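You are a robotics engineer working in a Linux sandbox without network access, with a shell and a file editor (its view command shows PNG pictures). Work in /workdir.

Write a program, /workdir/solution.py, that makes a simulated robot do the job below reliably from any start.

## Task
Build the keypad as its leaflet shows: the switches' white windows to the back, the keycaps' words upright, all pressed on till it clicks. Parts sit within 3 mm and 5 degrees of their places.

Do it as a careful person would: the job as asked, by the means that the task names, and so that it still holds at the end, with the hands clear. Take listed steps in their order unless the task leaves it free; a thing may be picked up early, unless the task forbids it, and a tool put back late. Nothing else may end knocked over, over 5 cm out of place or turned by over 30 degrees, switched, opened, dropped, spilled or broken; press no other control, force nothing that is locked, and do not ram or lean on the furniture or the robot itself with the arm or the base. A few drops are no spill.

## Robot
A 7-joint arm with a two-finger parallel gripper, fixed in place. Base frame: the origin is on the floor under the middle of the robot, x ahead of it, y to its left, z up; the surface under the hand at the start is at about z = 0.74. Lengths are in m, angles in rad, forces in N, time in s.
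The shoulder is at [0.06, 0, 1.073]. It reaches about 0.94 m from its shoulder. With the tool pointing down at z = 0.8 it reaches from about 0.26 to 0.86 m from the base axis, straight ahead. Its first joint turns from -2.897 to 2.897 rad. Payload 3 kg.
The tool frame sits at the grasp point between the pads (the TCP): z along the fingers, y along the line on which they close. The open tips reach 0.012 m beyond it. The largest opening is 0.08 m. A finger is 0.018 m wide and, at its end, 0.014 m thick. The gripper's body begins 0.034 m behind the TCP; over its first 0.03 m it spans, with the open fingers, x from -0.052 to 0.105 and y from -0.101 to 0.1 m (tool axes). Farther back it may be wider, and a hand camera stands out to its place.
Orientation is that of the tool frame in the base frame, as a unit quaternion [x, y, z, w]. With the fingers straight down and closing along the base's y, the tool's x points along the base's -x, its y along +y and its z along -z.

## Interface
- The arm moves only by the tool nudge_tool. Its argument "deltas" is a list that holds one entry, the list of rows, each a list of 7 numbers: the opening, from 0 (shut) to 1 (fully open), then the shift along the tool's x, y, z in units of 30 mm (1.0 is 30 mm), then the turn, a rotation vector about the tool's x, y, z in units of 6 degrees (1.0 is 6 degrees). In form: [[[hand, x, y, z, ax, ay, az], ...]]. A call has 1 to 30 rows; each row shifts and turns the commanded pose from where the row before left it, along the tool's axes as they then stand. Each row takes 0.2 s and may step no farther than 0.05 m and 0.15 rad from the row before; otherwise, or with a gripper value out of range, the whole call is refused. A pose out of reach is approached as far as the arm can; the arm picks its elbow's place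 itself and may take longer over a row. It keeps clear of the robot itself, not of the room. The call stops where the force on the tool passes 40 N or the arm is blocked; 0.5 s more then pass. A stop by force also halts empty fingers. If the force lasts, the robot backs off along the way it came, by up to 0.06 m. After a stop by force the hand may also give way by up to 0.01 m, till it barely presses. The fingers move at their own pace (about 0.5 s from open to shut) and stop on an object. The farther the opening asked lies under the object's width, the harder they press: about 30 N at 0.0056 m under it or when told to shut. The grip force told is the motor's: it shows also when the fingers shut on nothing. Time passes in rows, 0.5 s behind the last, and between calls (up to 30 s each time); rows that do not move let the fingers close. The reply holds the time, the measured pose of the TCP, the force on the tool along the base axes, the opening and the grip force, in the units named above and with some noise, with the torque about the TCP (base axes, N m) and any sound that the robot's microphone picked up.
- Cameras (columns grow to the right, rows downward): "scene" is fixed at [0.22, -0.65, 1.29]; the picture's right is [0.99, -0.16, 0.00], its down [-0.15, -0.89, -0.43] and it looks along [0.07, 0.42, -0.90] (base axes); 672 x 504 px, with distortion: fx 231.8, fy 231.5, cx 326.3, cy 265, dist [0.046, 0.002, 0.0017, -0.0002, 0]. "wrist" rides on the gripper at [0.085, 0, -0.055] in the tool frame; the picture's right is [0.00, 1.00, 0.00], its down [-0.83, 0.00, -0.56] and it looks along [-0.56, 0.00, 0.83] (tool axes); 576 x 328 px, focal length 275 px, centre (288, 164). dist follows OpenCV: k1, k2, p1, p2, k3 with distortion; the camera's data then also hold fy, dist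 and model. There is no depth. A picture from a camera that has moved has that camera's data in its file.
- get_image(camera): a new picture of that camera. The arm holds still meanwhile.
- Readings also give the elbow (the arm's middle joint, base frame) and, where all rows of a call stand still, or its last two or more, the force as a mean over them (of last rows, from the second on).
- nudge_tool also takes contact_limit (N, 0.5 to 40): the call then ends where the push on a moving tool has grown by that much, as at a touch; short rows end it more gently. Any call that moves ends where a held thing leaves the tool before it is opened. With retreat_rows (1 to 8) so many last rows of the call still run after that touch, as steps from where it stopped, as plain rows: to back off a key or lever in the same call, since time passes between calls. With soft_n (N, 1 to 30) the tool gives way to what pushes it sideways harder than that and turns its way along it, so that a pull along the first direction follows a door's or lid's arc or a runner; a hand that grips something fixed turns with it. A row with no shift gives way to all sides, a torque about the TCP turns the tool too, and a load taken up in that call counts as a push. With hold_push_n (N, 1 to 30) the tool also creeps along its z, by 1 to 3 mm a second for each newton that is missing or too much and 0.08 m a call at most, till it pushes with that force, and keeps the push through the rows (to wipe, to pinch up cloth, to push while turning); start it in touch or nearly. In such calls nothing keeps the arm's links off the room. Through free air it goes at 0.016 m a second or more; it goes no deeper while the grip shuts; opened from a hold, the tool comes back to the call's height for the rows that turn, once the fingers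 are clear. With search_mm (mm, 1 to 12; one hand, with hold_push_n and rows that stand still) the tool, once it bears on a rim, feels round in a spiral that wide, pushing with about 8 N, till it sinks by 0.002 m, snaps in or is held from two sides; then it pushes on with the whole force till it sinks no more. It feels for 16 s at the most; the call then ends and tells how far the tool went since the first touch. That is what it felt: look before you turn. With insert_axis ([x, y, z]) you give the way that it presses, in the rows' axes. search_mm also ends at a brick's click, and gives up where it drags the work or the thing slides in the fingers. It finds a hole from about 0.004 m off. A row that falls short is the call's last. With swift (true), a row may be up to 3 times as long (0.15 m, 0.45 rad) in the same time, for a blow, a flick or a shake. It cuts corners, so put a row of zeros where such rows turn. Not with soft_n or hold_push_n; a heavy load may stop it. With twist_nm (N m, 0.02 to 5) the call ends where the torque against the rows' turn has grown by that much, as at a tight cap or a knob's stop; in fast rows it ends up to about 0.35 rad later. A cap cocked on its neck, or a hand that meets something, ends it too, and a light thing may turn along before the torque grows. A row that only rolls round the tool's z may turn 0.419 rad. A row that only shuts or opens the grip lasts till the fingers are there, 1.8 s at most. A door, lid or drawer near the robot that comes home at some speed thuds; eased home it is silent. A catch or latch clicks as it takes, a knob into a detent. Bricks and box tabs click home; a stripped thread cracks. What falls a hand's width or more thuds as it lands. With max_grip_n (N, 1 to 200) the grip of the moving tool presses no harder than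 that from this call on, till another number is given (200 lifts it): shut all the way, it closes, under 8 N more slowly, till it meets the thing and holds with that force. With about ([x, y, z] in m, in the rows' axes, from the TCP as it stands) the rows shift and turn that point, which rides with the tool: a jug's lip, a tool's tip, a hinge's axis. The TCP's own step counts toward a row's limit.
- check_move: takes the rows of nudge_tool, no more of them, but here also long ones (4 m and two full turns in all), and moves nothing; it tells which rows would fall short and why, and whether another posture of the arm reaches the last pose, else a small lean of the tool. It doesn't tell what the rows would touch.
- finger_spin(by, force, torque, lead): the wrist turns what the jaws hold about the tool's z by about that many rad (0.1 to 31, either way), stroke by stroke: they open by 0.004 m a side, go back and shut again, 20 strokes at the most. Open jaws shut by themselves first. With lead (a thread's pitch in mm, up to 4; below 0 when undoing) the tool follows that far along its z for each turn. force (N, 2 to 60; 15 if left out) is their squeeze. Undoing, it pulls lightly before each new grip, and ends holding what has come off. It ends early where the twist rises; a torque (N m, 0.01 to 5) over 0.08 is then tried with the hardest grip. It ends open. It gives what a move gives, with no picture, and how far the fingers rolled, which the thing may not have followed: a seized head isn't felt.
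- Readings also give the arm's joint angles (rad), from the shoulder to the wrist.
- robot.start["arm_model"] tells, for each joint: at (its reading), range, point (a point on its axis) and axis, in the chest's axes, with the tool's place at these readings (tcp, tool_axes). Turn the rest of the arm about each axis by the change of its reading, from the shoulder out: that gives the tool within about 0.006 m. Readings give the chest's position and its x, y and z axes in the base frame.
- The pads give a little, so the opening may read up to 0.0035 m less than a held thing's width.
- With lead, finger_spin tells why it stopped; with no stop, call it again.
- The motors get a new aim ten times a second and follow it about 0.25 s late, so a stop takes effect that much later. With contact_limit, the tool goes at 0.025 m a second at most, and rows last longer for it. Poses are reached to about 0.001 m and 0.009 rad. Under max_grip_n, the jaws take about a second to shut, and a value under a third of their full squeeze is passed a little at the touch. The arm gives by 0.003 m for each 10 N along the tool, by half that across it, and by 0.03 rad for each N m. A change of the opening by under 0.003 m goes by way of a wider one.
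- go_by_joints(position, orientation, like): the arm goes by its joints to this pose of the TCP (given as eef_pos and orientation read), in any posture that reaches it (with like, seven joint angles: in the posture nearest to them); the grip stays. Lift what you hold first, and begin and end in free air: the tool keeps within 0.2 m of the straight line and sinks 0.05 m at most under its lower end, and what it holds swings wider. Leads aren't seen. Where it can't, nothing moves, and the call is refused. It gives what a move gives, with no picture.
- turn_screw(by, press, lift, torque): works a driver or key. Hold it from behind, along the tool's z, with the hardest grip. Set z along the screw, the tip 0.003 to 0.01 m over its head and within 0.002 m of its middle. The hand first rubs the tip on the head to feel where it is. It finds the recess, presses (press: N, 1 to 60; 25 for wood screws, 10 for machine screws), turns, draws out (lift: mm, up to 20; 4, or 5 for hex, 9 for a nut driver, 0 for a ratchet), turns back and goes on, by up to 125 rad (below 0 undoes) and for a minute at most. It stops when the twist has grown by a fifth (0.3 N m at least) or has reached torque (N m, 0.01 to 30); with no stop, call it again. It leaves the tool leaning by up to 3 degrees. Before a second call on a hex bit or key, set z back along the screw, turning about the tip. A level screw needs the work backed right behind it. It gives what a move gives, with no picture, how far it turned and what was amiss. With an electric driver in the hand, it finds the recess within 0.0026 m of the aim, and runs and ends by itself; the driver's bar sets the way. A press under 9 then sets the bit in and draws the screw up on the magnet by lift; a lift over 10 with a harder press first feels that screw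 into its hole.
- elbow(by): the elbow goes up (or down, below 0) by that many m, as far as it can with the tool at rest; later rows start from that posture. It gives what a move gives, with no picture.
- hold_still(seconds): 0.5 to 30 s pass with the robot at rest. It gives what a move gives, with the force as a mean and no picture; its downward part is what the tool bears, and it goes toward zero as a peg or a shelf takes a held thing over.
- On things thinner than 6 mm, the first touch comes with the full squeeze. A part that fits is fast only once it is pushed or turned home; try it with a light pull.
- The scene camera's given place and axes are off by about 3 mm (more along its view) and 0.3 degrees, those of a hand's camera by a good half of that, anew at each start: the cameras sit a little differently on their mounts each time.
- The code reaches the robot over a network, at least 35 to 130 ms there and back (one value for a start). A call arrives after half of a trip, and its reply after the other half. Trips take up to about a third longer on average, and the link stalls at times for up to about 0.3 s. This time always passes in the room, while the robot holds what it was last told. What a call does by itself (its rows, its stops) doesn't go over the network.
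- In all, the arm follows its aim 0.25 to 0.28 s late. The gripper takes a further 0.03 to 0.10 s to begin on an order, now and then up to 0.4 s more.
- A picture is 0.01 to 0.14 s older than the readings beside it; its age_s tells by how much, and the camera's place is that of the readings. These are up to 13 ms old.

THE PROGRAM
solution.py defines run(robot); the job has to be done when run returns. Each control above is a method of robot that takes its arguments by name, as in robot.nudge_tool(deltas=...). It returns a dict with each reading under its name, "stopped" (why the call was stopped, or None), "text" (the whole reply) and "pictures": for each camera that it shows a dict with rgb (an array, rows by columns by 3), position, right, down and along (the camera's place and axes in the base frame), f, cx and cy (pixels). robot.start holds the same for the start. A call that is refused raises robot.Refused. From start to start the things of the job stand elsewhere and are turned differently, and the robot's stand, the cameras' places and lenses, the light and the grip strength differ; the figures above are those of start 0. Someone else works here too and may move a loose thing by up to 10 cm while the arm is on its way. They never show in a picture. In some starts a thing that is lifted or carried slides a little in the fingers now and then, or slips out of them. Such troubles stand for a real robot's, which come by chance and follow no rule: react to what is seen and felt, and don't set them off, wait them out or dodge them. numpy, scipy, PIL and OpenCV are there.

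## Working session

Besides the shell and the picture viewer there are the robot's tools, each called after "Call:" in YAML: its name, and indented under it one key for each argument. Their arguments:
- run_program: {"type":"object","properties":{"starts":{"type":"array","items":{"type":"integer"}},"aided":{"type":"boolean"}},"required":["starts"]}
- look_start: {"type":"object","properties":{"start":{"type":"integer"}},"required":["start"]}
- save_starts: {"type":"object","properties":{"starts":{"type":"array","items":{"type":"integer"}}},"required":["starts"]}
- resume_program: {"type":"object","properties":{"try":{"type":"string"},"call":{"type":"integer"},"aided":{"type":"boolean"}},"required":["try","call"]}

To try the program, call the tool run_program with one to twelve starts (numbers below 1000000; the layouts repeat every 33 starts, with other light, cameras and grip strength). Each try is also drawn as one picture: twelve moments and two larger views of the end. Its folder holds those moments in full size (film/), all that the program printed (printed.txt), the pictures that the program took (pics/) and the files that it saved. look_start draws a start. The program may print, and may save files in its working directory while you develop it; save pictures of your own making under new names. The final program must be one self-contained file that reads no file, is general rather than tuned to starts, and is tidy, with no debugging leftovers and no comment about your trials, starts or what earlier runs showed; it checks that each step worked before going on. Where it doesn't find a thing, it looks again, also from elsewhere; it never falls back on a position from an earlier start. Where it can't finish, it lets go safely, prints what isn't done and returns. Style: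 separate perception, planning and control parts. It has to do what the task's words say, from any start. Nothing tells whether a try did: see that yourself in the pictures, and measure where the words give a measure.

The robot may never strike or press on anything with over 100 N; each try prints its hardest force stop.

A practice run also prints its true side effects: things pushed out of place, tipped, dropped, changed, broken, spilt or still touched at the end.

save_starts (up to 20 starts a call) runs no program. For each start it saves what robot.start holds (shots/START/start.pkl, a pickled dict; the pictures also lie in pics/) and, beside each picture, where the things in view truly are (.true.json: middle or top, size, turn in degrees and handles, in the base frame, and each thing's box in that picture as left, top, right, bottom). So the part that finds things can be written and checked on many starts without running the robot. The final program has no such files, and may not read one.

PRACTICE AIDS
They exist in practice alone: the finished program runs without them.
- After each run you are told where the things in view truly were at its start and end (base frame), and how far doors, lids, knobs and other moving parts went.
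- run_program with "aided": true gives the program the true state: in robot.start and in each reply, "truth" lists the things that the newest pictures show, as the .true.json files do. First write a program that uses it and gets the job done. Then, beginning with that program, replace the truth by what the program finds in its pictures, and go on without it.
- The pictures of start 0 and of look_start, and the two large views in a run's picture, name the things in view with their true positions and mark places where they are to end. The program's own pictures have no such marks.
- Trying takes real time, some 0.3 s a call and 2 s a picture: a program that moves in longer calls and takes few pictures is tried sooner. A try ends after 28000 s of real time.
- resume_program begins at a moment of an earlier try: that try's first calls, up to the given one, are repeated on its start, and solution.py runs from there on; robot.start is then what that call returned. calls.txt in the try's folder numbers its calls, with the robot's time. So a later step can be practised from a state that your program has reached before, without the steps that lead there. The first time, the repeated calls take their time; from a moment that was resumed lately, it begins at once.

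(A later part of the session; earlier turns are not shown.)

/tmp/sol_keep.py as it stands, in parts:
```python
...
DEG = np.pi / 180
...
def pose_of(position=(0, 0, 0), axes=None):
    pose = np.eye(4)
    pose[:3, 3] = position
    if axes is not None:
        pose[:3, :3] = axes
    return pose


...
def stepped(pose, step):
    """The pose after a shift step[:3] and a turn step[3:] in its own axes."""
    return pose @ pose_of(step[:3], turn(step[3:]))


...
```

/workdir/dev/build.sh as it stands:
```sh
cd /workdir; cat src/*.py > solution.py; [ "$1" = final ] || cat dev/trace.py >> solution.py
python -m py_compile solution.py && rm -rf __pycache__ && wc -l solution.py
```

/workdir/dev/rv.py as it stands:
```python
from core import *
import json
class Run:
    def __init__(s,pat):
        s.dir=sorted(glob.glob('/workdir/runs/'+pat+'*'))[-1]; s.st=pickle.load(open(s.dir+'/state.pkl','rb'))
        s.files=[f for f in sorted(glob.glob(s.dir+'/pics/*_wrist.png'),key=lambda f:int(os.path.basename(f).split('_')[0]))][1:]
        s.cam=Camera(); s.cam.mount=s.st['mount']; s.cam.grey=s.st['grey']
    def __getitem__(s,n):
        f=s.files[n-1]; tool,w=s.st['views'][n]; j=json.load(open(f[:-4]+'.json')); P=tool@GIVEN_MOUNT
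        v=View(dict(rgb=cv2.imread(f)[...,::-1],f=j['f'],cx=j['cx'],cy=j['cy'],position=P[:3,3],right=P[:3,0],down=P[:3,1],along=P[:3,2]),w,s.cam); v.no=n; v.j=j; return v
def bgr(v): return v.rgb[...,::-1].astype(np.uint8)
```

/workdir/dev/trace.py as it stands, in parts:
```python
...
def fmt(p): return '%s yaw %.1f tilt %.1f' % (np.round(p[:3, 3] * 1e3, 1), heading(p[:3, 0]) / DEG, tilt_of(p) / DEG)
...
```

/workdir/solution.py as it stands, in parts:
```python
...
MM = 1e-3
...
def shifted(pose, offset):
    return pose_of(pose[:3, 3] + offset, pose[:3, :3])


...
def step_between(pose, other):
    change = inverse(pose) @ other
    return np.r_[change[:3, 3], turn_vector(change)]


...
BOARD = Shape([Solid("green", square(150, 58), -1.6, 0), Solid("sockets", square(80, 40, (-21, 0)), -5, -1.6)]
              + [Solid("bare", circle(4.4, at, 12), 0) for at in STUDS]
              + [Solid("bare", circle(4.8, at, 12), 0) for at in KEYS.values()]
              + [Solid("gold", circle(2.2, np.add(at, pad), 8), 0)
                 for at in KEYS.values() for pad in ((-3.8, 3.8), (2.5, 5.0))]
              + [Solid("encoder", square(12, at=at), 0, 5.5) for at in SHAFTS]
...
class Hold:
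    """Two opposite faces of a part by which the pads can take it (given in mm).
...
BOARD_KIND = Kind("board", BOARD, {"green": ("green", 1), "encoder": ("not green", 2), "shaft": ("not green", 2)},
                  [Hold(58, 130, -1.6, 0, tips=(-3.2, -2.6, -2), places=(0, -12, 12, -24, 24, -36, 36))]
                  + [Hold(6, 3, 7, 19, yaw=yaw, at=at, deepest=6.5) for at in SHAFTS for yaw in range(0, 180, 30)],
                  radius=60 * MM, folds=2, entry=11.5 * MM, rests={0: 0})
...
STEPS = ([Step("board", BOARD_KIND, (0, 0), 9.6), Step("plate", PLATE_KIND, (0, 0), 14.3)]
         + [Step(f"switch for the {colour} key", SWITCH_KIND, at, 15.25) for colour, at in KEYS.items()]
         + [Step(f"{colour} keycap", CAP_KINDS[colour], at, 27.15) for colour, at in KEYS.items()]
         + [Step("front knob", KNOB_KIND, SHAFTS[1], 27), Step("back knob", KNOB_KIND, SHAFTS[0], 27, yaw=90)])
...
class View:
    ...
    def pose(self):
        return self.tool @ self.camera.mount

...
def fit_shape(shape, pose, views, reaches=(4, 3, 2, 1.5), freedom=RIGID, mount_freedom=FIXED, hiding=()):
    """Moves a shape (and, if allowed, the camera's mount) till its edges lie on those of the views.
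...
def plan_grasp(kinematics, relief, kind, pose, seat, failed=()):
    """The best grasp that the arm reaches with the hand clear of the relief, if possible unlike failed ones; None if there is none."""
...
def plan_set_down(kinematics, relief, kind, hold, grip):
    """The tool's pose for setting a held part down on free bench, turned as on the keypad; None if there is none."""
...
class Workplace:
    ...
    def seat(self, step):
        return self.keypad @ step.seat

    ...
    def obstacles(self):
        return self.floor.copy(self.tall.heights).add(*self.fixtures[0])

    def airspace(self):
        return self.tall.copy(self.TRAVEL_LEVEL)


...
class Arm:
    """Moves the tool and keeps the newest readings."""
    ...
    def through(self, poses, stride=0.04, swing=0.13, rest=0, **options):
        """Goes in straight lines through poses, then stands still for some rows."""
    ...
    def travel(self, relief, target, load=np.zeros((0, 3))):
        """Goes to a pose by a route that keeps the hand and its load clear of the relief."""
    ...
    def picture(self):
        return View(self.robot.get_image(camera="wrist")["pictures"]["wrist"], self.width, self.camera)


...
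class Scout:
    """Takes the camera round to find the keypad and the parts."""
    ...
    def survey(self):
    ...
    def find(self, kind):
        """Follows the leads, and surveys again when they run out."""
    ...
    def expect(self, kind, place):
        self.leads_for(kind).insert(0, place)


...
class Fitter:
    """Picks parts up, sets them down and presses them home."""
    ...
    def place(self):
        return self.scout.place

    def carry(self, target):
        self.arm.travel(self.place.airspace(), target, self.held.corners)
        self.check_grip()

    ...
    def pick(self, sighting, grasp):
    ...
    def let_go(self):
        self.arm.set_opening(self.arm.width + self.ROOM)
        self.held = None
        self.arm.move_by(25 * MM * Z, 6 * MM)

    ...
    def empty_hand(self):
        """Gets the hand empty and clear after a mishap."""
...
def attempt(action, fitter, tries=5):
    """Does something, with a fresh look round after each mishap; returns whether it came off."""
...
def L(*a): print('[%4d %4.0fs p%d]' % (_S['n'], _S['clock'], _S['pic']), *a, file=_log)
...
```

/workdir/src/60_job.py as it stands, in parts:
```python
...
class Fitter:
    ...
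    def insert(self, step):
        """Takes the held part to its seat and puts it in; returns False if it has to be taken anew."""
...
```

```bash
cd /workdir/dev; cat > calls.py <<'E'
import sys; sys.path.insert(0,'/workdir/dev')
from rv import *
R=Run(sys.argv[1]); C=R.st['calls']; t0,t1=float(sys.argv[2]),float(sys.argv[3]); rows=len(sys.argv)>4
def P(r): return pose_of(r['eef_pos'],Rotation.from_quat(r['orientation']).as_matrix())
for i,(k,kw,r) in enumerate(C):
    if t0<=r['clock']<=t1:
        print(k[:5],len(kw.get('deltas',[[]])[0]),{a:b for a,b in kw.items() if a!='deltas'},r['clock'],fmt(P(r)),'q',np.array(r['joint angles']),'w',r['width'],r['grip_force'],'F',r.get('mean force',r['force']),(r['stopped'] or '')[:60])
        if rows and 'deltas' in kw:
            p=P(C[i-1][2]); n=len(kw['deltas'][0])
            for j,row in enumerate(kw['deltas'][0]):
                p=stepped(p,np.r_[np.array(row[1:4])*.03,np.array(row[4:])*6*DEG])
                if sys.argv[4]=='all' or j==n-1: print('      ->',j+1,fmt(p))
E
python calls.py 033_start75 84 95 all | cut -c1-220
```

```text
nudge 30 {} 86.3 [ 513.9 -193.3  872.2] yaw 118.4 tilt 179.9 q [-0.03  0.2  -0.36  2.42  0.14  0.53  0.57] w 0.0573 22.2 F [0.2, 0.5, -1.2] 
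      -> 1 [ 723.13 -181.    811.37] yaw -36.5 tilt 178.6
      -> 2 [ 715.78 -182.37  813.47] yaw -43.6 tilt 178.6
      -> 3 [ 708.44 -183.67  815.56] yaw -50.7 tilt 178.6
      -> 4 [ 701.09 -184.91  817.66] yaw -57.8 tilt 178.7
      -> 5 [ 693.75 -186.08  819.75] yaw -64.8 tilt 178.7
      -> 6 [ 686.42 -187.19  821.85] yaw -71.9 tilt 178.8
      -> 7 [ 679.08 -188.23  823.94] yaw -79.0 tilt 178.8
      -> 8 [ 671.75 -189.2   826.04] yaw -86.0 tilt 178.8
      -> 9 [ 664.43 -190.11  828.14] yaw -93.1 tilt 178.9
      -> 10 [ 657.11 -190.96  830.23] yaw -100.2 tilt 178.9
      -> 11 [ 649.8  -191.74  832.33] yaw -107.3 tilt 178.9
      -> 12 [ 642.49 -192.45  834.42] yaw -114.3 tilt 179.0
      -> 13 [ 635.19 -193.1   836.52] yaw -121.4 tilt 179.0
      -> 14 [ 627.9  -193.68  838.61] yaw -128.5 tilt 179.1
      -> 15 [ 620.62 -194.2   840.71] yaw -135.6 tilt 179.1
      -> 16 [ 613.34 -194.65  842.8 ] yaw -142.6 tilt 179.1
      -> 17 [ 606.07 -195.04  844.9 ] yaw -149.7 tilt 179.2
      -> 18 [ 598.81 -195.37  846.99] yaw -156.8 tilt 179.2
      -> 19 [ 591.56 -195.63  849.09] yaw -163.9 tilt 179.3
      -> 20 [ 584.32 -195.82  851.18] yaw -170.9 tilt 179.3
      -> 21 [ 577.09 -195.95  853.28] yaw -178.0 tilt 179.3
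      -> 22 [ 569.87 -196.02  855.37] yaw 174.9 tilt 179.4
      -> 23 [ 562.66 -196.02  857.47] yaw 167.8 tilt 179.4
      -> 24 [ 555.46 -195.96  859.56] yaw 160.8 tilt 179.4
      -> 25 [ 548.28 -195.84  861.66] yaw 153.7 tilt 179.5
      -> 26 [ 541.11 -195.65  863.75] yaw 146.6 tilt 179.5
      -> 27 [ 533.95 -195.39  865.85] yaw 139.5 tilt 179.6
      -> 28 [ 526.8  -195.08  867.94] yaw 132.5 tilt 179.6
      -> 29 [ 519.67 -194.7   870.04] yaw 125.4 tilt 179.6
      -> 30 [ 512.55 -194.25  872.13] yaw 118.3 tilt 179.7
nudge 7 {} 88.3 [ 485.1 -192.3  881.1] yaw 90.2 tilt 179.7 q [ 0.03  0.12 -0.44  2.51  0.1   0.53  1.07] w 0.0573 22.1 F [0.03, -0.09, -0.32] 
      -> 1 [ 506.81 -192.81  874.33] yaw 111.3 tilt 179.9
      -> 2 [ 499.73 -192.26  876.45] yaw 104.3 tilt 179.9
      -> 3 [ 492.66 -191.65  878.58] yaw 97.2 tilt 179.9
      -> 4 [ 485.61 -190.97  880.71] yaw 90.1 tilt 179.8
      -> 5 [ 485.61 -190.97  880.71] yaw 90.1 tilt 179.8
      -> 6 [ 485.61 -190.97  880.71] yaw 90.1 tilt 179.8
      -> 7 [ 485.61 -190.97  880.71] yaw 90.1 tilt 179.8
nudge 8 {} 90.7 [ 429.6 -192.3  766.1] yaw 90.9 tilt 177.0 q [-0.15  0.38 -0.23  2.58  0.59  0.25  0.61] w 0.0573 21.7 F [0.32, -0.12, -0.86] 
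      -> 1 [ 485.16 -193.3   881.36] yaw 90.3 tilt 179.6
      -> 2 [ 466.56 -193.46  858.14] yaw 90.6 tilt 178.7
      -> 3 [ 448.08 -193.02  834.93] yaw 90.8 tilt 177.9
      -> 4 [ 429.73 -192.01  811.71] yaw 91.1 tilt 177.0
      -> 5 [ 429.71 -191.94  789.21] yaw 91.1 tilt 177.0
      -> 6 [ 429.69 -191.88  766.71] yaw 91.1 tilt 177.0
      -> 7 [ 429.69 -191.88  766.71] yaw 91.1 tilt 177.0
      -> 8 [ 429.69 -191.88  766.71] yaw 91.1 tilt 177.0
nudge 6 {'contact_limit': 2} 92.8 [ 429.4 -191.2  752.9] yaw 90.9 tilt 177.0 q [-0.18  0.42 -0.19  2.57  0.64  0.22  0.57] w 0.057 22.2 F [-0.5, 0.5, -0.4] stopped in row 6: the force on the tool passed its limit at 
      -> 1 [ 429.6  -192.25  763.61] yaw 90.9 tilt 177.0
      -> 2 [ 429.6  -192.2   761.12] yaw 90.9 tilt 177.0
      -> 3 [ 429.61 -192.16  758.63] yaw 90.9 tilt 177.0
      -> 4 [ 429.61 -192.11  756.14] yaw 90.9 tilt 177.0
      -> 5 [ 429.61 -192.06  753.65] yaw 90.9 tilt 177.0
      -> 6 [ 429.61 -192.01  751.16] yaw 90.9 tilt 177.0
nudge 1 {'contact_limit': 2} 93.7 [ 429.4 -191.2  752.8] yaw 90.9 tilt 177.0 q [-0.18  0.42 -0.19  2.57  0.64  0.22  0.57] w 0.057 21.7 F [1.1, 0.4, 0.0] stopped in row 1: the force on the tool changed by as much a
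      -> 1 [ 429.74 -191.06  751.4 ] yaw 90.9 tilt 177.2
nudge 1 {} 94.7 [ 429.4 -191.2  752.8] yaw 90.9 tilt 177.0 q [-0.18  0.42 -0.19  2.57  0.63  0.22  0.57] w 0.0631 0.0 F [-0.08, 0.15, 0.2] 
      -> 1 [ 429.4 -191.2  752.8] yaw 90.9 tilt 177.0
```

```bash
cd /workdir; cut -c1-200 runs/033_start75/log.txt | grep -v "  creep" | grep -v "fit rise_of" | grep -v "fit pick" | grep -v "fit follow"| awk '/STEP red keycap/{f=1} f' | head -90; grep -h -B3 -A3 "left the tool" runs/025_start58/log.txt runs/033_start87/log.txt | cut -c1-250
```

```text
[ 575 1062s p140] STEP red keycap real 701
[ 579 1070s p142]   seen red keycap [141, 142] [500.3 -53.8 745.5] yaw 105.8 tilt 0.0 edge 0.60 ov 0.86 word 0.91 0.21 belief 1.77
[ 579 1070s p142]   grasp MOUNTS hold 0 r 0.441 twist 112 lean 0 pitch 0 askew 0 open 7.0 tip [ 8.3 -4. ]
[ 585 1083s p143]   picked w 17.2 off [0.03 0.   0.55]
[ 586 1087s p143]    stopped stopped in row 16: the held thing left the tool; the commanded pose is now the measured one [0.5463, -0.0912, 0.8189] [-0.1, 0.0, -0.1]
[ 586 1087s p143] MISHAP the arm was stopped on its way [0.5463, -0.0912, 0.8189] w 0.0 q [-0.513, 0.342, 0.295, 2.407, -0.234, 0.414, -0.237]
[ 587 1088s p143]   let go [546.5 -90.9 819. ] yaw -167.4 tilt 179.7 F [ 0.09 -0.19 -0.11]
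[ 603 1114s p150] survey [144, 145, 146, 147, 148, 149] keypad [ 610.1 -155.2  752. ] yaw -90.1 tilt 0.0 leaflet [ 36. 252.   0.] yaw 0.0 tilt 0.0
[ 603 1114s p150] STEP red keycap real 729
[ 607 1123s p152]   seen red keycap [151, 152] [550.8 -63.4 745.6] yaw -52.0 tilt 173.4 edge 0.71 ov 0.91 word 0.00 0.00 belief 2.29
[ 607 1123s p152]   grasp rest -108 hold 1 r 0.491 twist 45 lean 30 pitch 156 askew 0 open 7.0 tip [-0.61 -1.88]
[ 613 1137s p153]   picked w 17.6 off [-0.08  0.   -0.16]
[ 616 1147s p153]    stopped stopped in row 7: the force on the tool changed by as much as was asked; the commanded pose now lies on the ro [0.5143, -0.2246, 0.757] [-0.7, 0.4, 0.7]
[ 617 1148s p153]    stopped stopped in row 2: the force on the tool changed by as much as was asked; the commanded pose now lies on the ro [0.5142, -0.2247, 0.757] [-1.0, -0.2, 1.1]
[ 617 1148s p153]   let go [ 514.2 -224.7  757. ] yaw 60.0 tilt 131.9 F [-1.  -0.2  1.1]
[ 623 1160s p155]   seen red keycap [154, 155] [ 520.2 -214.7  748.8] yaw -30.4 tilt 105.0 edge 0.78 ov 0.85 word 0.00 0.00 belief 2.66
[ 623 1160s p155]   grasp rest 90 hold 1 r 0.508 twist 85 lean 3 pitch 102 askew 0 open 7.0 tip [ 5.87 -2.  ]
[ 632 1174s p156]   picked w 17.5 off [ 0.82  0.   -0.23]
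[ 634 1180s p156]    stopped stopped in row 7: the force on the tool changed by as much as was asked; the commanded pose now lies on the ro [0.5168, -0.2441, 0.756] [-1.5, -0.1, 1.3]
[ 635 1181s p156]    stopped stopped in row 2: the force on the tool changed by as much as was asked; the commanded pose now lies on the ro [0.5166, -0.2451, 0.7561] [-1.1, -0.8, 1.0]
[ 635 1181s p156]   let go [ 516.6 -245.1  756.1] yaw 180.0 tilt 174.0 F [-1.1 -0.8  1. ]
[ 641 1190s p158]   seen red keycap [157, 158] [ 520.  -245.7  749.5] yaw 2.1 tilt 105.2 edge 0.80 ov 0.76 word 0.00 0.00 belief 2.73
[ 641 1190s p158]   grasp rest -90 hold 0 r 0.518 twist 27 lean 3 pitch 108 askew 0 open 7.0 tip [-5.71 -1.4 ]
[ 650 1208s p159]   picked w 17.6 off [-0.23  0.    0.61]
[ 652 1214s p159]    stopped stopped in row 7: the force on the tool changed by as much as was asked; the commanded pose now lies on the ro [0.5194, -0.2474, 0.7541] [-0.8, -0.9, 1.2]
[ 653 1216s p159]    stopped stopped in row 1: the force on the tool changed by as much as was asked; the commanded pose now lies on the ro [0.5195, -0.2475, 0.7541] [-0.6, -1.1, 0.1]
[ 653 1216s p159]   let go [ 519.5 -247.5  754.1] yaw -89.9 tilt 179.8 F [-0.6 -1.1  0.1]
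[ 659 1228s p161]   seen red keycap [160, 161] [ 519.6 -245.3  749. ] yaw 88.8 tilt 105.0 edge 0.76 ov 0.75 word 0.00 0.00 belief 2.57
[ 659 1228s p161]   grasp rest -90 hold 0 r 0.523 twist 119 lean 3 pitch 108 askew 0 open 7.0 tip [-5.71 -1.4 ]
[ 668 1242s p162]   picked w 17.9 off [-0.13  0.    0.85]
[ 670 1246s p162]    stopped stopped in row 6: the force on the tool changed by as much as was asked; the commanded pose now lies on the ro [0.5201, -0.2482, 0.7545] [0.4, 0.4, 0.7]
[ 671 1247s p162]    stopped stopped in row 1: the force on the tool changed by as much as was asked; the commanded pose now lies on the ro [0.5201, -0.2481, 0.7545] [-0.3, 0.3, -0.2]
[ 671 1247s p162]   let go [ 520.1 -248.1  754.5] yaw -90.3 tilt 179.8 F [-0.3  0.3 -0.2]
[ 677 1259s p164]   seen red keycap [163, 164] [ 520.  -245.9  748.6] yaw 88.5 tilt 105.2 edge 0.80 ov 0.75 word 0.00 0.00 belief 2.73
[ 677 1259s p164]   grasp rest -90 hold 0 r 0.523 twist -61 lean 3 pitch 108 askew 0 open 7.0 tip [-5.71 -1.4 ]
[ 686 1277s p165]   picked w 17.9 off [ 0.61  0.   -0.22]
[ 688 1282s p165]    stopped stopped in row 7: the force on the tool changed by as much as was asked; the commanded pose now lies on the ro [0.5203, -0.2502, 0.7555] [-0.1, -0.3, 0.2]
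[ 689 1283s p165]    stopped stopped in row 2: the force on the tool changed by as much as was asked; the commanded pose now lies on the ro [0.5202, -0.2501, 0.7555] [0.9, 0.7, 0.1]
[ 689 1283s p165]   let go [ 520.2 -250.1  755.5] yaw 89.9 tilt 162.1 F [0.9 0.7 0.1]
[ 695 1293s p167]   seen red keycap [166, 167] [ 520.  -242.4  748.9] yaw 89.1 tilt 105.0 edge 0.78 ov 0.73 word 0.00 0.00 belief 2.63
[ 695 1293s p167]   grasp rest -90 hold 0 r 0.522 twist 119 lean 3 pitch 108 askew 0 open 7.0 tip [-5.71 -1.4 ]
[ 703 1309s p168]   picked w 17.7 off [ 0.2   0.   -0.43]
[ 705 1314s p168]    stopped stopped in row 7: the force on the tool changed by as much as was asked; the commanded pose now lies on the ro [0.52, -0.2514, 0.7546] [-0.5, 0.6, 0.5]
[ 706 1315s p168]    stopped stopped in row 1: the force on the tool changed by as much as was asked; the commanded pose now lies on the ro [0.5199, -0.2514, 0.7546] [0.2, -0.1, 0.4]
[ 706 1315s p168]   let go [ 519.9 -251.4  754.6] yaw -90.1 tilt 161.9 F [ 0.2 -0.1  0.4]
[ 712 1327s p170]   seen red keycap [169, 170] [ 520.  -243.6  749. ] yaw 88.4 tilt 104.9 edge 0.77 ov 0.73 word 0.00 0.00 belief 2.58
[ 712 1327s p170]   grasp rest -90 hold 0 r 0.522 twist -62 lean 3 pitch 102 askew 0 open 7.0 tip [-5.87 -2.  ]
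[ 719 1346s p171]   picked w 17.8 off [-0.3   0.   -0.36]
[ 721 1350s p171]    stopped stopped in row 7: the force on the tool changed by as much as was asked; the commanded pose now lies on the ro [0.5196, -0.2501, 0.7542] [0.0, 0.6, 0.7]
[ 722 1351s p171]    stopped stopped in row 1: the force on the tool changed by as much as was asked; the commanded pose now lies on the ro [0.5198, -0.2502, 0.7541] [0.2, -0.2, 0.1]
[ 722 1351s p171]   let go [ 519.8 -250.2  754.1] yaw 90.2 tilt 167.9 F [ 0.2 -0.2  0.1]
[ 724 1354s p171] MISHAP the red keycap does not come to lie right [0.5201, -0.2503, 0.7793] w 0.0236 q [-0.887, 0.536, 0.337, 2.211, 0.012, 0.536, 0.972]
[ 742 1384s p178] survey [172, 173, 174, 175, 176, 177] keypad [ 610.4 -155.1  752. ] yaw -90.2 tilt 0.0 leaflet [ 36. 252.   0.] yaw 0.0 tilt 0.0
[ 742 1384s p178] STEP red keycap real 865
[ 746 1394s p180]   seen red keycap [179, 180] [ 519.8 -242.8  748.4] yaw -0.1 tilt 105.6 edge 0.77 ov 0.75 word 0.00 0.00 belief 2.61
[ 746 1394s p180]   grasp rest 90 hold 1 r 0.522 twist -62 lean 2 pitch 108 askew 0 open 7.0 tip [ 5.71 -1.4 ]
[ 753 1411s p181]   picked w 17.7 off [-0.46  0.    0.09]
[ 756 1423s p181]    stopped stopped in row 7: the force on the tool changed by as much as was asked; the commanded pose now lies on the ro [0.5148, -0.2446, 0.7545] [-0.7, -0.4, 0.9]
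[ 757 1424s p181]    stopped stopped in row 1: the force on the tool changed by as much as was asked; the commanded pose now lies on the ro [0.515, -0.2443, 0.7546] [0.6, 1.2, 0.4]
[ 757 1424s p181]   let go [ 515.  -244.3  754.6] yaw -15.0 tilt 162.1 F [0.6 1.2 0.4]
[ 764 1439s p183]   seen red keycap [182, 183] [ 521.8 -246.4  749.1] yaw -105.8 tilt 103.8 edge 0.80 ov 0.90 word 0.00 0.00 belief 2.74
[ 764 1439s p183]   grasp rest 90 hold 1 r 0.521 twist 192 lean 2 pitch 102 askew 0 open 7.0 tip [ 5.87 -2.  ]
[ 773 1456s p184]   picked w 18.1 off [-0.25  0.    0.88]
[ 775 1461s p184]    stopped stopped in row 6: the force on the tool changed by as much as was asked; the commanded pose now lies on the ro [0.5166, -0.2438, 0.7548] [-0.1, -0.1, 0.3]
[ 776 1462s p184]    stopped stopped in row 1: the force on the tool changed by as much as was asked; the commanded pose now lies on the ro [0.5168, -0.2437, 0.7547] [-0.1, 0.1, 0.3]
[ 776 1462s p184]   let go [ 516.8 -243.7  754.7] yaw -14.9 tilt 167.8 F [-0.1  0.1  0.3]
[ 783 1477s p186]   seen red keycap [185, 186] [ 524.3 -246.3  748.9] yaw -107.9 tilt 104.9 edge 0.81 ov 0.91 word 0.00 0.00 belief 2.81
[ 783 1477s p186]   grasp rest 90 hold 1 r 0.523 twist 190 lean 3 pitch 102 askew 0 open 7.0 tip [ 5.87 -2.  ]
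[ 789 1492s p187]   picked w 17.8 off [-0.25  0.    0.29]
[ 791 1496s p187]    stopped stopped in row 7: the force on the tool changed by as much as was asked; the commanded pose now lies on the ro [0.5157, -0.2433, 0.7561] [0.2, -0.4, 0.1]
[ 792 1497s p187]    stopped stopped in row 2: the force on the tool changed by as much as was asked; the commanded pose now lies on the ro [0.5157, -0.2435, 0.7561] [0.5, 0.3, 0.5]
[ 792 1497s p187]   let go [ 515.7 -243.5  756.1] yaw -14.9 tilt 168.0 F [0.5 0.3 0.5]
[ 799 1513s p189]   seen red keycap [188, 189] [ 522.  -245.7  749.4] yaw -103.5 tilt 103.2 edge 0.76 ov 0.91 word 0.00 0.00 belief 2.56
[ 799 1513s p189]   grasp rest 90 hold 1 r 0.520 twist 15 lean 1 pitch 102 askew 0 open 7.0 tip [ 5.87 -2.  ]
[ 805 1527s p190]   picked w 17.8 off [-0.08  0.    0.54]
[ 807 1531s p190]    stopped stopped in row 7: the force on the tool changed by as much as was asked; the commanded pose now lies on the ro [0.5152, -0.2442, 0.7544] [-0.2, 0.8, 1.5]
[ 808 1532s p190]    stopped stopped in row 1: the force on the tool changed by as much as was asked; the commanded pose now lies on the ro [0.5152, -0.2442, 0.7544] [0.3, -0.3, 0.9]
[ 808 1532s p190]   let go [ 515.2 -244.2  754.4] yaw -179.9 tilt 168.1 F [ 0.3 -0.3  0.9]
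[ 814 1542s p192]   seen red keycap [191, 192] [ 521.3 -244.7  749.3] yaw -91.4 tilt 103.6 edge 0.78 ov 0.89 word 0.00 0.00 belief 2.67
[ 814 1542s p192]   grasp rest 90 hold 1 r 0.520 twist 27 lean 2 pitch 102 askew 0 open 7.0 tip [ 5.87 -2.  ]
[ 821 1556s p193]   picked w 17.7 off [-0.08  0.   -0.18]
[ 823 1561s p193]    stopped stopped in row 7: the force on the tool changed by as much as was asked; the commanded pose now lies on the ro [0.5148, -0.2451, 0.754] [0.9, -0.5, 0.4]
[ 824 1562s p193]    stopped stopped in row 1: the force on the tool changed by as much as was asked; the commanded pose now lies on the ro [0.5149, -0.2453, 0.754] [0.2, -0.2, 0.1]
[ 824 1562s p193]   let go [ 514.9 -245.3  754. ] yaw 179.8 tilt 167.9 F [ 0.2 -0.2  0.1]
[ 830 1571s p195]   seen red keycap [194, 195] [ 521.  -245.9  749.7] yaw -91.2 tilt 103.1 edge 0.62 ov 0.85 word 0.00 0.00 belief 1.85
[ 830 1571s p195]   grasp rest 90 hold 1 r 0.520 twist 27 lean 1 pitch 102 askew 0 open 7.0 tip [ 5.87 -2.  ]
[ 839 1588s p196]   picked w 17.7 off [-0.29  0.    0.62]
[ 841 1593s p196]    stopped stopped in row 7: the force on the tool changed by as much as was asked; the commanded pose now lies on the ro [0.5163, -0.2458, 0.7549] [0.6, -0.3, -0.7]
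[ 842 1594s p196]    stopped stopped in row 2: the force on the tool changed by as much as was asked; the commanded pose now lies on the ro [0.5158, -0.2463, 0.7548] [-0.4, -0.4, 1.4]
[ 842 1594s p196]   let go [ 515.8 -246.3  754.8] yaw 179.7 tilt 167.9 F [-0.4 -0.4  1.4]
[  53  110s p18]   fit pick [18] score 0.81 moved [ 0.37 -0.27  0.44 -0.21 -0.13  0.07]
[  53  110s p18]   fit pick [16, 17, 18] score 0.75 moved [ 0.02 -0.18  0.23 -0.25 -0.1   0.03]
[  60  119s p18]   picked w 57.1 off [-1.64  0.   -0.19]
[  61  122s p18]    stopped stopped in row 13: the held thing left the tool; the commanded pose is now the measured one [0.4698, 0.1458, 0.85] [-1.4, -4.4, 0.9]
[  61  122s p18] MISHAP the arm was stopped on its way
[  62  125s p18] MISHAP the fingers do not hold the board as they should
[  62  125s p18] Traceback (most recent call last):
--
[  39   78s p15]   picked w 56.9 off [-0.16  0.   -0.07]
[  42   83s p16]   fit follow_keypad [16] score 0.68 moved [ 1.18  0.31  0.    0.   -0.    0.05]
[  42   83s p16]   fit regard_held [16] score 0.81 moved [ 0.24  0.1   0.39 -0.69 -0.26  0.34]
[  43   85s p16]    stopped stopped in row 6: the held thing left the tool; the commanded pose is now the measured one [0.5841, 0.2927, 0.8267] [-0.9, -0.2, -2.9]
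[  43   85s p16] MISHAP the arm was stopped on its way [0.5841, 0.2927, 0.8267] w 0.0227 q [0.962, 0.581, -0.457, 2.005, 0.419, 0.656, 1.023]
[  44   87s p16]   let go [585.4 292.8 829.6] yaw 134.5 tilt 179.5 F [ 0.1  -0.06  0.44]
[  62  116s p23]   fit follow_keypad [23] score 0.41 moved [-0.67 -0.22 -0.    0.   -0.    0.01]
```

```bash
cd /workdir; cat > dev/xp2.py <<'E'

# ---- experiment: board grips ----
_FORCE=[30]
_so=Arm.set_opening
def _set(s,opening,**o):
    if 'max_grip_n' in o: o['max_grip_n']=_FORCE[0]
    return _so(s,opening,**o)
Arm.set_opening=_set
def _run(robot):
    arm=Arm(robot); scout=Scout(arm); fitter=Fitter(arm,scout); attempt(scout.get_bearings,fitter)
    orig=list(BOARD_KIND.holds); step=STEPS[0]
    V=[('A',[Hold(58,130,-1.6,0,tips=(-2,),places=(0,))],30),('B',[Hold(58,130,-1.6,0,tips=(-2.7,),places=(0,))],30),
       ('C',[Hold(58,130,-1.6,0,tips=(-2.7,),places=(0,))],70),('D',[Hold(44,12,0,5.5,tips=(0.8,),places=(0,),at=(46,0))],40),
       ('E',[Hold(58,130,-1.6,0,tips=(-2.7,),places=(0,))],12)]
    for i in range(16):
        name,holds,force=('first',orig,30) if i==0 else V[i%len(V)]
        try:
            BOARD_KIND.holds[:]=holds; _FORCE[0]=force
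            s=scout.find(BOARD_KIND)
            g=plan_grasp(arm.kinematics,scout.place.obstacles(),BOARD_KIND,s.fit.pose,scout.place.seat(step))
            if g is None or (i and not g.mounts):
                name='alt'; BOARD_KIND.holds[:]=orig; g=plan_grasp(arm.kinematics,scout.place.obstacles(),BOARD_KIND,s.fit.pose,scout.place.seat(step))
            L('TRIAL',name)
            fitter.pick(s,g); res=[]; home=arm.pose
            for off in ((0,0,.05),(0.03,0.1,.07),(0,0,.05)):
                fitter.carry(shifted(home,off)); v=arm.picture(); p=v.tool@fitter.held.part
                f=fit_shape(BOARD,p,[v],(6,4,3,2,1.5)); res.append('%.2f %s'%(f.score,(step_between(p,f.pose)*[1e3,1e3,1e3,57.3,57.3,57.3])[[0,2,3,4]].round(1)))
            L('RESULT',name,'w %.1f grip %.0f'%(arm.width*1e3,_S['last']['grip_force']),*res)
            tool=plan_set_down(arm.kinematics,scout.place.obstacles(),BOARD_KIND,fitter.held.hold,fitter.held.grip)
            arm.travel(scout.place.airspace(),shifted(tool,12*MM*Z),fitter.held.corners)
            arm.through([shifted(tool,1.5*MM*Z)],3*MM,rest=1)
            scout.expect(BOARD_KIND,(arm.pose@fitter.held.part)[:3,3]); fitter.let_go()
        except Mishap as m:
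            L('RESULT',name,'FAILED',m); fitter.empty_hand(); scout.survey()
E
sh dev/build.sh; cat dev/xp2.py >> solution.py
```

```text
1742 solution.py
```

Call:
run_program:
  starts: [75,58,87,69,70,67]

```text
start 75: the program ran to its end; ended at 752 s after 416 calls; force stops 0; side effects: none; picture: runs/034_start75/film.png
truly, at the start (base frame, m): keypad board middle [0.748, -0.208, 0.765], turned 143.0 degrees; switch plate middle [0.809, -0.154, 0.754], turned -90.0 degrees; key switch middle [0.532, -0.232, 0.749], turned -101.0 degrees; red keycap middle [0.5, -0.053, 0.745], turned 106.0 degrees; key switch middle [0.724, 0.154, 0.749], turned -35.0 degrees; green keycap middle [0.738, -0.34, 0.751], turned -160.0 degrees; key switch middle [0.532, 0.11, 0.749], turned -71.0 degrees; yellow keycap middle [0.606, -0.412, 0.751], turned -135.0 degrees; key switch middle [0.582, 0.136, 0.749], turned -55.0 degrees; blue keycap middle [0.424, -0.276, 0.745], turned -152.0 degrees; key switch middle [0.83, 0.011, 0.749], turned 105.0 degrees; white keycap middle [0.441, -0.398, 0.745], turned 131.0 degrees; key switch middle [0.616, -0.014, 0.755], turned -173.0 degrees; purple keycap middle [0.541, -0.358, 0.745], turned -77.0 degrees; key switch middle [0.788, -0.01, 0.755], turned 49.0 degrees; orange keycap middle [0.643, -0.263, 0.745], turned -147.0 degrees
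truly, at the end (base frame, m): keypad board middle [0.43, -0.155, 0.751], turned -90.0 degrees; switch plate middle [0.809, -0.154, 0.754], turned -90.0 degrees; key switch middle [0.532, -0.232, 0.749], turned -101.0 degrees; key switch middle [0.724, 0.154, 0.749], turned -35.0 degrees; green keycap middle [0.738, -0.34, 0.751], turned -160.0 degrees; yellow keycap middle [0.606, -0.412, 0.751], turned -135.0 degrees; key switch middle [0.582, 0.136, 0.749], turned -55.0 degrees; blue keycap middle [0.424, -0.276, 0.745], turned -152.0 degrees; key switch middle [0.83, 0.011, 0.749], turned 105.0 degrees; white keycap middle [0.441, -0.398, 0.745], turned 131.0 degrees; key switch middle [0.616, -0.014, 0.755], turned -173.0 degrees; purple keycap middle [0.541, -0.358, 0.745], turned -77.0 degrees; key switch middle [0.788, -0.01, 0.755], turned 49.0 degrees; orange keycap middle [0.643, -0.263, 0.745], turned -147.0 degrees; knurled knob middle [0.78, -0.324, 0.748], turned -175.0 degrees; knurled knob middle [0.653, -0.34, 0.754], turned -17.0 degrees

start 58: the program ran to its end; ended at 754 s after 405 calls; force stops 0; side effects: none; picture: runs/034_start58/film.png
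truly, at the start (base frame, m): keypad board middle [0.707, -0.074, 0.765], turned 49.0 degrees; switch plate middle [0.759, -0.054, 0.754], turned -90.0 degrees; key switch middle [0.669, 0.217, 0.749], turned 99.0 degrees; red keycap middle [0.352, -0.246, 0.745], turned 3.0 degrees; key switch middle [0.637, 0.051, 0.749], turned 7.0 degrees; green keycap middle [0.656, -0.209, 0.751], turned 153.0 degrees; key switch middle [0.575, 0.146, 0.754], turned -172.0 degrees; yellow keycap middle [0.777, 0.104, 0.745], turned -169.0 degrees; key switch middle [0.482, 0.066, 0.749], turned 97.0 degrees; blue keycap middle [0.454, -0.196, 0.745], turned -175.0 degrees; key switch middle [0.484, -0.087, 0.749], turned 45.0 degrees; white keycap middle [0.423, -0.001, 0.745], turned 91.0 degrees; key switch middle [0.471, 0.009, 0.749], turned -130.0 degrees; purple keycap middle [0.399, -0.091, 0.745], turned -154.0 degrees; key switch middle [0.653, 0.267, 0.749], turned 143.0 degrees; orange keycap middle [0.747, -0.265, 0.745], turned 80.0 degrees
truly, at the end (base frame, m): keypad board middle [0.473, 0.274, 0.751], turned -90.0 degrees; switch plate middle [0.76, -0.053, 0.754], turned -91.0 degrees; key switch middle [0.669, 0.217, 0.749], turned 99.0 degrees; red keycap middle [0.352, -0.246, 0.745], turned 3.0 degrees; key switch middle [0.637, 0.051, 0.749], turned 7.0 degrees; green keycap middle [0.656, -0.209, 0.751], turned 153.0 degrees; key switch middle [0.575, 0.146, 0.754], turned -172.0 degrees; yellow keycap middle [0.777, 0.104, 0.745], turned -169.0 degrees; key switch middle [0.482, 0.066, 0.749], turned 97.0 degrees; blue keycap middle [0.454, -0.196, 0.745], turned -175.0 degrees; key switch middle [0.484, -0.087, 0.749], turned 45.0 degrees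; white keycap middle [0.423, -0.001, 0.745], turned 91.0 degrees; key switch middle [0.471, 0.009, 0.749], turned -130.0 degrees; purple keycap middle [0.399, -0.091, 0.745], turned -154.0 degrees; key switch middle [0.653, 0.267, 0.749], turned 143.0 degrees; orange keycap middle [0.747, -0.265, 0.745], turned 80.0 degrees

start 87: the program ran to its end; ended at 1013 s after 568 calls; force stops 0; side effects: none; picture: runs/034_start87/film.png
truly, at the start (base frame, m): keypad board middle [0.456, 0.601, 0.751], turned 45.0 degrees; switch plate middle [0.752, 0.463, 0.754], turned -45.0 degrees; key switch middle [0.596, 0.184, 0.749], turned -115.0 degrees; red keycap middle [0.823, 0.249, 0.751], turned 40.0 degrees; key switch middle [0.595, 0.456, 0.749], turned 102.0 degrees; green keycap middle [0.796, 0.321, 0.751], turned 121.0 degrees; key switch middle [0.398, 0.449, 0.755], turned 170.0 degrees; yellow keycap middle [0.5, 0.243, 0.745], turned 15.0 degrees; key switch middle [0.564, 0.266, 0.749], turned 133.0 degrees; blue keycap middle [0.798, 0.136, 0.751], turned 56.0 degrees; key switch middle [0.536, 0.588, 0.755], turned 2.0 degrees; white keycap middle [0.769, 0.293, 0.751], turned 126.0 degrees; key switch middle [0.556, 0.516, 0.755], turned -90.0 degrees; purple keycap middle [0.886, 0.294, 0.745], turned -16.0 degrees; key switch middle [0.721, 0.278, 0.749], turned -12.0 degrees; orange keycap middle [0.835, 0.349, 0.745], turned 27.0 degrees
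truly, at the end (base frame, m): keypad board middle [0.271, 0.448, 0.751], turned -45.0 degrees; switch plate middle [0.752, 0.463, 0.754], turned -45.0 degrees; key switch middle [0.596, 0.184, 0.749], turned -115.0 degrees; red keycap middle [0.823, 0.249, 0.751], turned 40.0 degrees; key switch middle [0.595, 0.456, 0.749], turned 102.0 degrees; green keycap middle [0.796, 0.321, 0.751], turned 121.0 degrees; key switch middle [0.398, 0.449, 0.755], turned 170.0 degrees; yellow keycap middle [0.5, 0.243, 0.745], turned 15.0 degrees; key switch middle [0.564, 0.266, 0.749], turned 133.0 degrees; blue keycap middle [0.798, 0.136, 0.751], turned 56.0 degrees; white keycap middle [0.769, 0.293, 0.751], turned 126.0 degrees; purple keycap middle [0.886, 0.294, 0.745], turned -16.0 degrees; key switch middle [0.721, 0.278, 0.749], turned -12.0 degrees; orange keycap middle [0.835, 0.349, 0.745], turned 27.0 degrees; knurled knob middle [0.673, 0.08, 0.748], turned 41.0 degrees; knurled knob middle [0.742, 0.174, 0.754], turned -80.0 degrees
Trouble: the base does not show where it was seen.
Trouble: the base does not show where it was seen.
Trouble: the base does not show where it was seen.
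Trouble: the base does not show where it was seen.

start 69: the program ran to its end; ended at 743 s after 393 calls; force stops 0; side effects: none; picture: runs/034_start69/film.png
truly, at the start (base frame, m): keypad board middle [0.694, -0.142, 0.756], turned -2.0 degrees; switch plate middle [0.764, -0.054, 0.759], turned -90.0 degrees; key switch middle [0.523, 0.152, 0.755], turned 107.0 degrees; red keycap middle [0.795, -0.215, 0.745], turned 119.0 degrees; key switch middle [0.437, -0.033, 0.749], turned -176.0 degrees; green keycap middle [0.743, -0.223, 0.745], turned -174.0 degrees; key switch middle [0.766, 0.065, 0.749], turned -104.0 degrees; yellow keycap middle [0.599, -0.208, 0.751], turned -132.0 degrees; key switch middle [0.784, 0.114, 0.749], turned 128.0 degrees; blue keycap middle [0.791, -0.302, 0.745], turned -34.0 degrees; key switch middle [0.464, 0.227, 0.749], turned 44.0 degrees; white keycap middle [0.421, -0.1, 0.745], turned -72.0 degrees; key switch middle [0.521, 0.237, 0.749], turned 7.0 degrees; purple keycap middle [0.746, -0.3, 0.745], turned -75.0 degrees; key switch middle [0.6, 0.081, 0.755], turned 134.0 degrees; orange keycap middle [0.483, -0.078, 0.745], turned -73.0 degrees
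truly, at the end (base frame, m): keypad board middle [0.41, -0.25, 0.751], turned -90.0 degrees; switch plate middle [0.764, -0.054, 0.754], turned -90.0 degrees; key switch middle [0.523, 0.152, 0.755], turned 107.0 degrees; red keycap middle [0.795, -0.215, 0.745], turned 119.0 degrees; green keycap middle [0.743, -0.223, 0.745], turned -174.0 degrees; key switch middle [0.766, 0.065, 0.749], turned -104.0 degrees; yellow keycap middle [0.599, -0.208, 0.751], turned -132.0 degrees; key switch middle [0.784, 0.114, 0.749], turned 128.0 degrees; blue keycap middle [0.791, -0.302, 0.745], turned -34.0 degrees; key switch middle [0.464, 0.227, 0.749], turned 44.0 degrees; key switch middle [0.521, 0.237, 0.749], turned 7.0 degrees; purple keycap middle [0.746, -0.3, 0.745], turned -75.0 degrees; key switch middle [0.6, 0.081, 0.755], turned 134.0 degrees; orange keycap middle [0.483, -0.078, 0.745], turned -73.0 degrees; knurled knob middle [0.492, -0.127, 0.748], turned -9.0 degrees; knurled knob middle [0.564, -0.312, 0.754], turned -114.0 degrees

start 70: the program ran to its end; ended at 682 s after 391 calls; force stops 0; side effects: none; picture: runs/034_start70/film.png
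truly, at the start (base frame, m): keypad board middle [0.32, 0.394, 0.751], turned 111.0 degrees; switch plate middle [0.698, 0.466, 0.754], turned -45.0 degrees; key switch middle [0.465, 0.437, 0.755], turned 77.0 degrees; red keycap middle [0.788, 0.214, 0.751], turned 135.0 degrees; key switch middle [0.375, 0.56, 0.749], turned 52.0 degrees; green keycap middle [0.863, 0.315, 0.745], turned -166.0 degrees; key switch middle [0.513, 0.247, 0.749], turned -148.0 degrees; yellow keycap middle [0.815, 0.284, 0.745], turned 68.0 degrees; key switch middle [0.31, 0.584, 0.749], turned 61.0 degrees; blue keycap middle [0.591, 0.196, 0.75], turned 65.0 degrees; key switch middle [0.514, 0.437, 0.749], turned 127.0 degrees; white keycap middle [0.809, 0.351, 0.745], turned 133.0 degrees; key switch middle [0.463, 0.635, 0.748], turned -123.0 degrees; purple keycap middle [0.761, 0.314, 0.745], turned 113.0 degrees; key switch middle [0.422, 0.305, 0.749], turned -79.0 degrees; orange keycap middle [0.567, 0.046, 0.745], turned -111.0 degrees
truly, at the end (base frame, m): keypad board middle [0.246, 0.491, 0.751], turned -45.0 degrees; switch plate middle [0.698, 0.466, 0.754], turned -45.0 degrees; key switch middle [0.465, 0.437, 0.755], turned 77.0 degrees; red keycap middle [0.788, 0.214, 0.751], turned 135.0 degrees; key switch middle [0.375, 0.56, 0.749], turned 52.0 degrees; green keycap middle [0.863, 0.315, 0.745], turned -166.0 degrees; key switch middle [0.513, 0.247, 0.749], turned -148.0 degrees; yellow keycap middle [0.815, 0.284, 0.745], turned 68.0 degrees; key switch middle [0.31, 0.584, 0.749], turned 61.0 degrees; blue keycap middle [0.591, 0.196, 0.75], turned 65.0 degrees; key switch middle [0.514, 0.437, 0.749], turned 127.0 degrees; white keycap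 middle [0.809, 0.351, 0.745], turned 133.0 degrees; key switch middle [0.463, 0.635, 0.748], turned -123.0 degrees; purple keycap middle [0.761, 0.314, 0.745], turned 113.0 degrees; key switch middle [0.422, 0.305, 0.749], turned -79.0 degrees; orange keycap middle [0.567, 0.046, 0.745], turned -111.0 degrees

start 67: the program ran to its end; ended at 687 s after 392 calls; force stops 0; side effects: none; picture: runs/034_start67/film.png
truly, at the start (base frame, m): keypad board middle [0.365, -0.584, 0.764], turned -135.0 degrees; switch plate middle [0.428, -0.646, 0.754], turned -135.0 degrees; key switch middle [0.151, -0.459, 0.749], turned -43.0 degrees; red keycap middle [0.083, -0.682, 0.751], turned 36.0 degrees; key switch middle [0.213, -0.586, 0.749], turned 56.0 degrees; green keycap middle [0.302, -0.357, 0.745], turned 96.0 degrees; key switch middle [0.529, -0.501, 0.755], turned 160.0 degrees; yellow keycap middle [0.014, -0.585, 0.745], turned -165.0 degrees; key switch middle [0.195, -0.404, 0.749], turned 105.0 degrees; blue keycap middle [0.326, -0.764, 0.745], turned 178.0 degrees; key switch middle [0.227, -0.365, 0.749], turned 52.0 degrees; white keycap middle [0.286, -0.74, 0.745], turned 122.0 degrees; key switch middle [0.387, -0.201, 0.749], turned -57.0 degrees; purple keycap middle [0.266, -0.393, 0.745], turned -42.0 degrees; key switch middle [0.546, -0.536, 0.749], turned -89.0 degrees; orange keycap middle [0.148, -0.662, 0.751], turned 148.0 degrees
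truly, at the end (base frame, m): keypad board middle [0.52, -0.252, 0.751], turned -135.0 degrees; switch plate middle [0.428, -0.646, 0.754], turned -135.0 degrees; red keycap middle [0.083, -0.682, 0.751], turned 36.0 degrees; key switch middle [0.213, -0.586, 0.749], turned 56.0 degrees; green keycap middle [0.302, -0.357, 0.745], turned 96.0 degrees; key switch middle [0.529, -0.501, 0.755], turned 160.0 degrees; yellow keycap middle [0.014, -0.585, 0.745], turned -165.0 degrees; blue keycap middle [0.326, -0.764, 0.745], turned 178.0 degrees; white keycap middle [0.286, -0.74, 0.745], turned 122.0 degrees; key switch middle [0.546, -0.536, 0.749], turned -89.0 degrees; orange keycap middle [0.148, -0.662, 0.751], turned 148.0 degrees; knurled knob middle [0.307, -0.684, 0.748], turned 133.0 degrees; knurled knob middle [-0.009, -0.548, 0.748], turned 157.0 degrees; keypad base middle [0.286, -0.506, 0.756], turned -135.0 degrees; plate rest middle [0.396, -0.615, 0.747], turned -135.0 degrees; switch rack middle [0.459, -0.425, 0.746], turned -135.0 degrees
```

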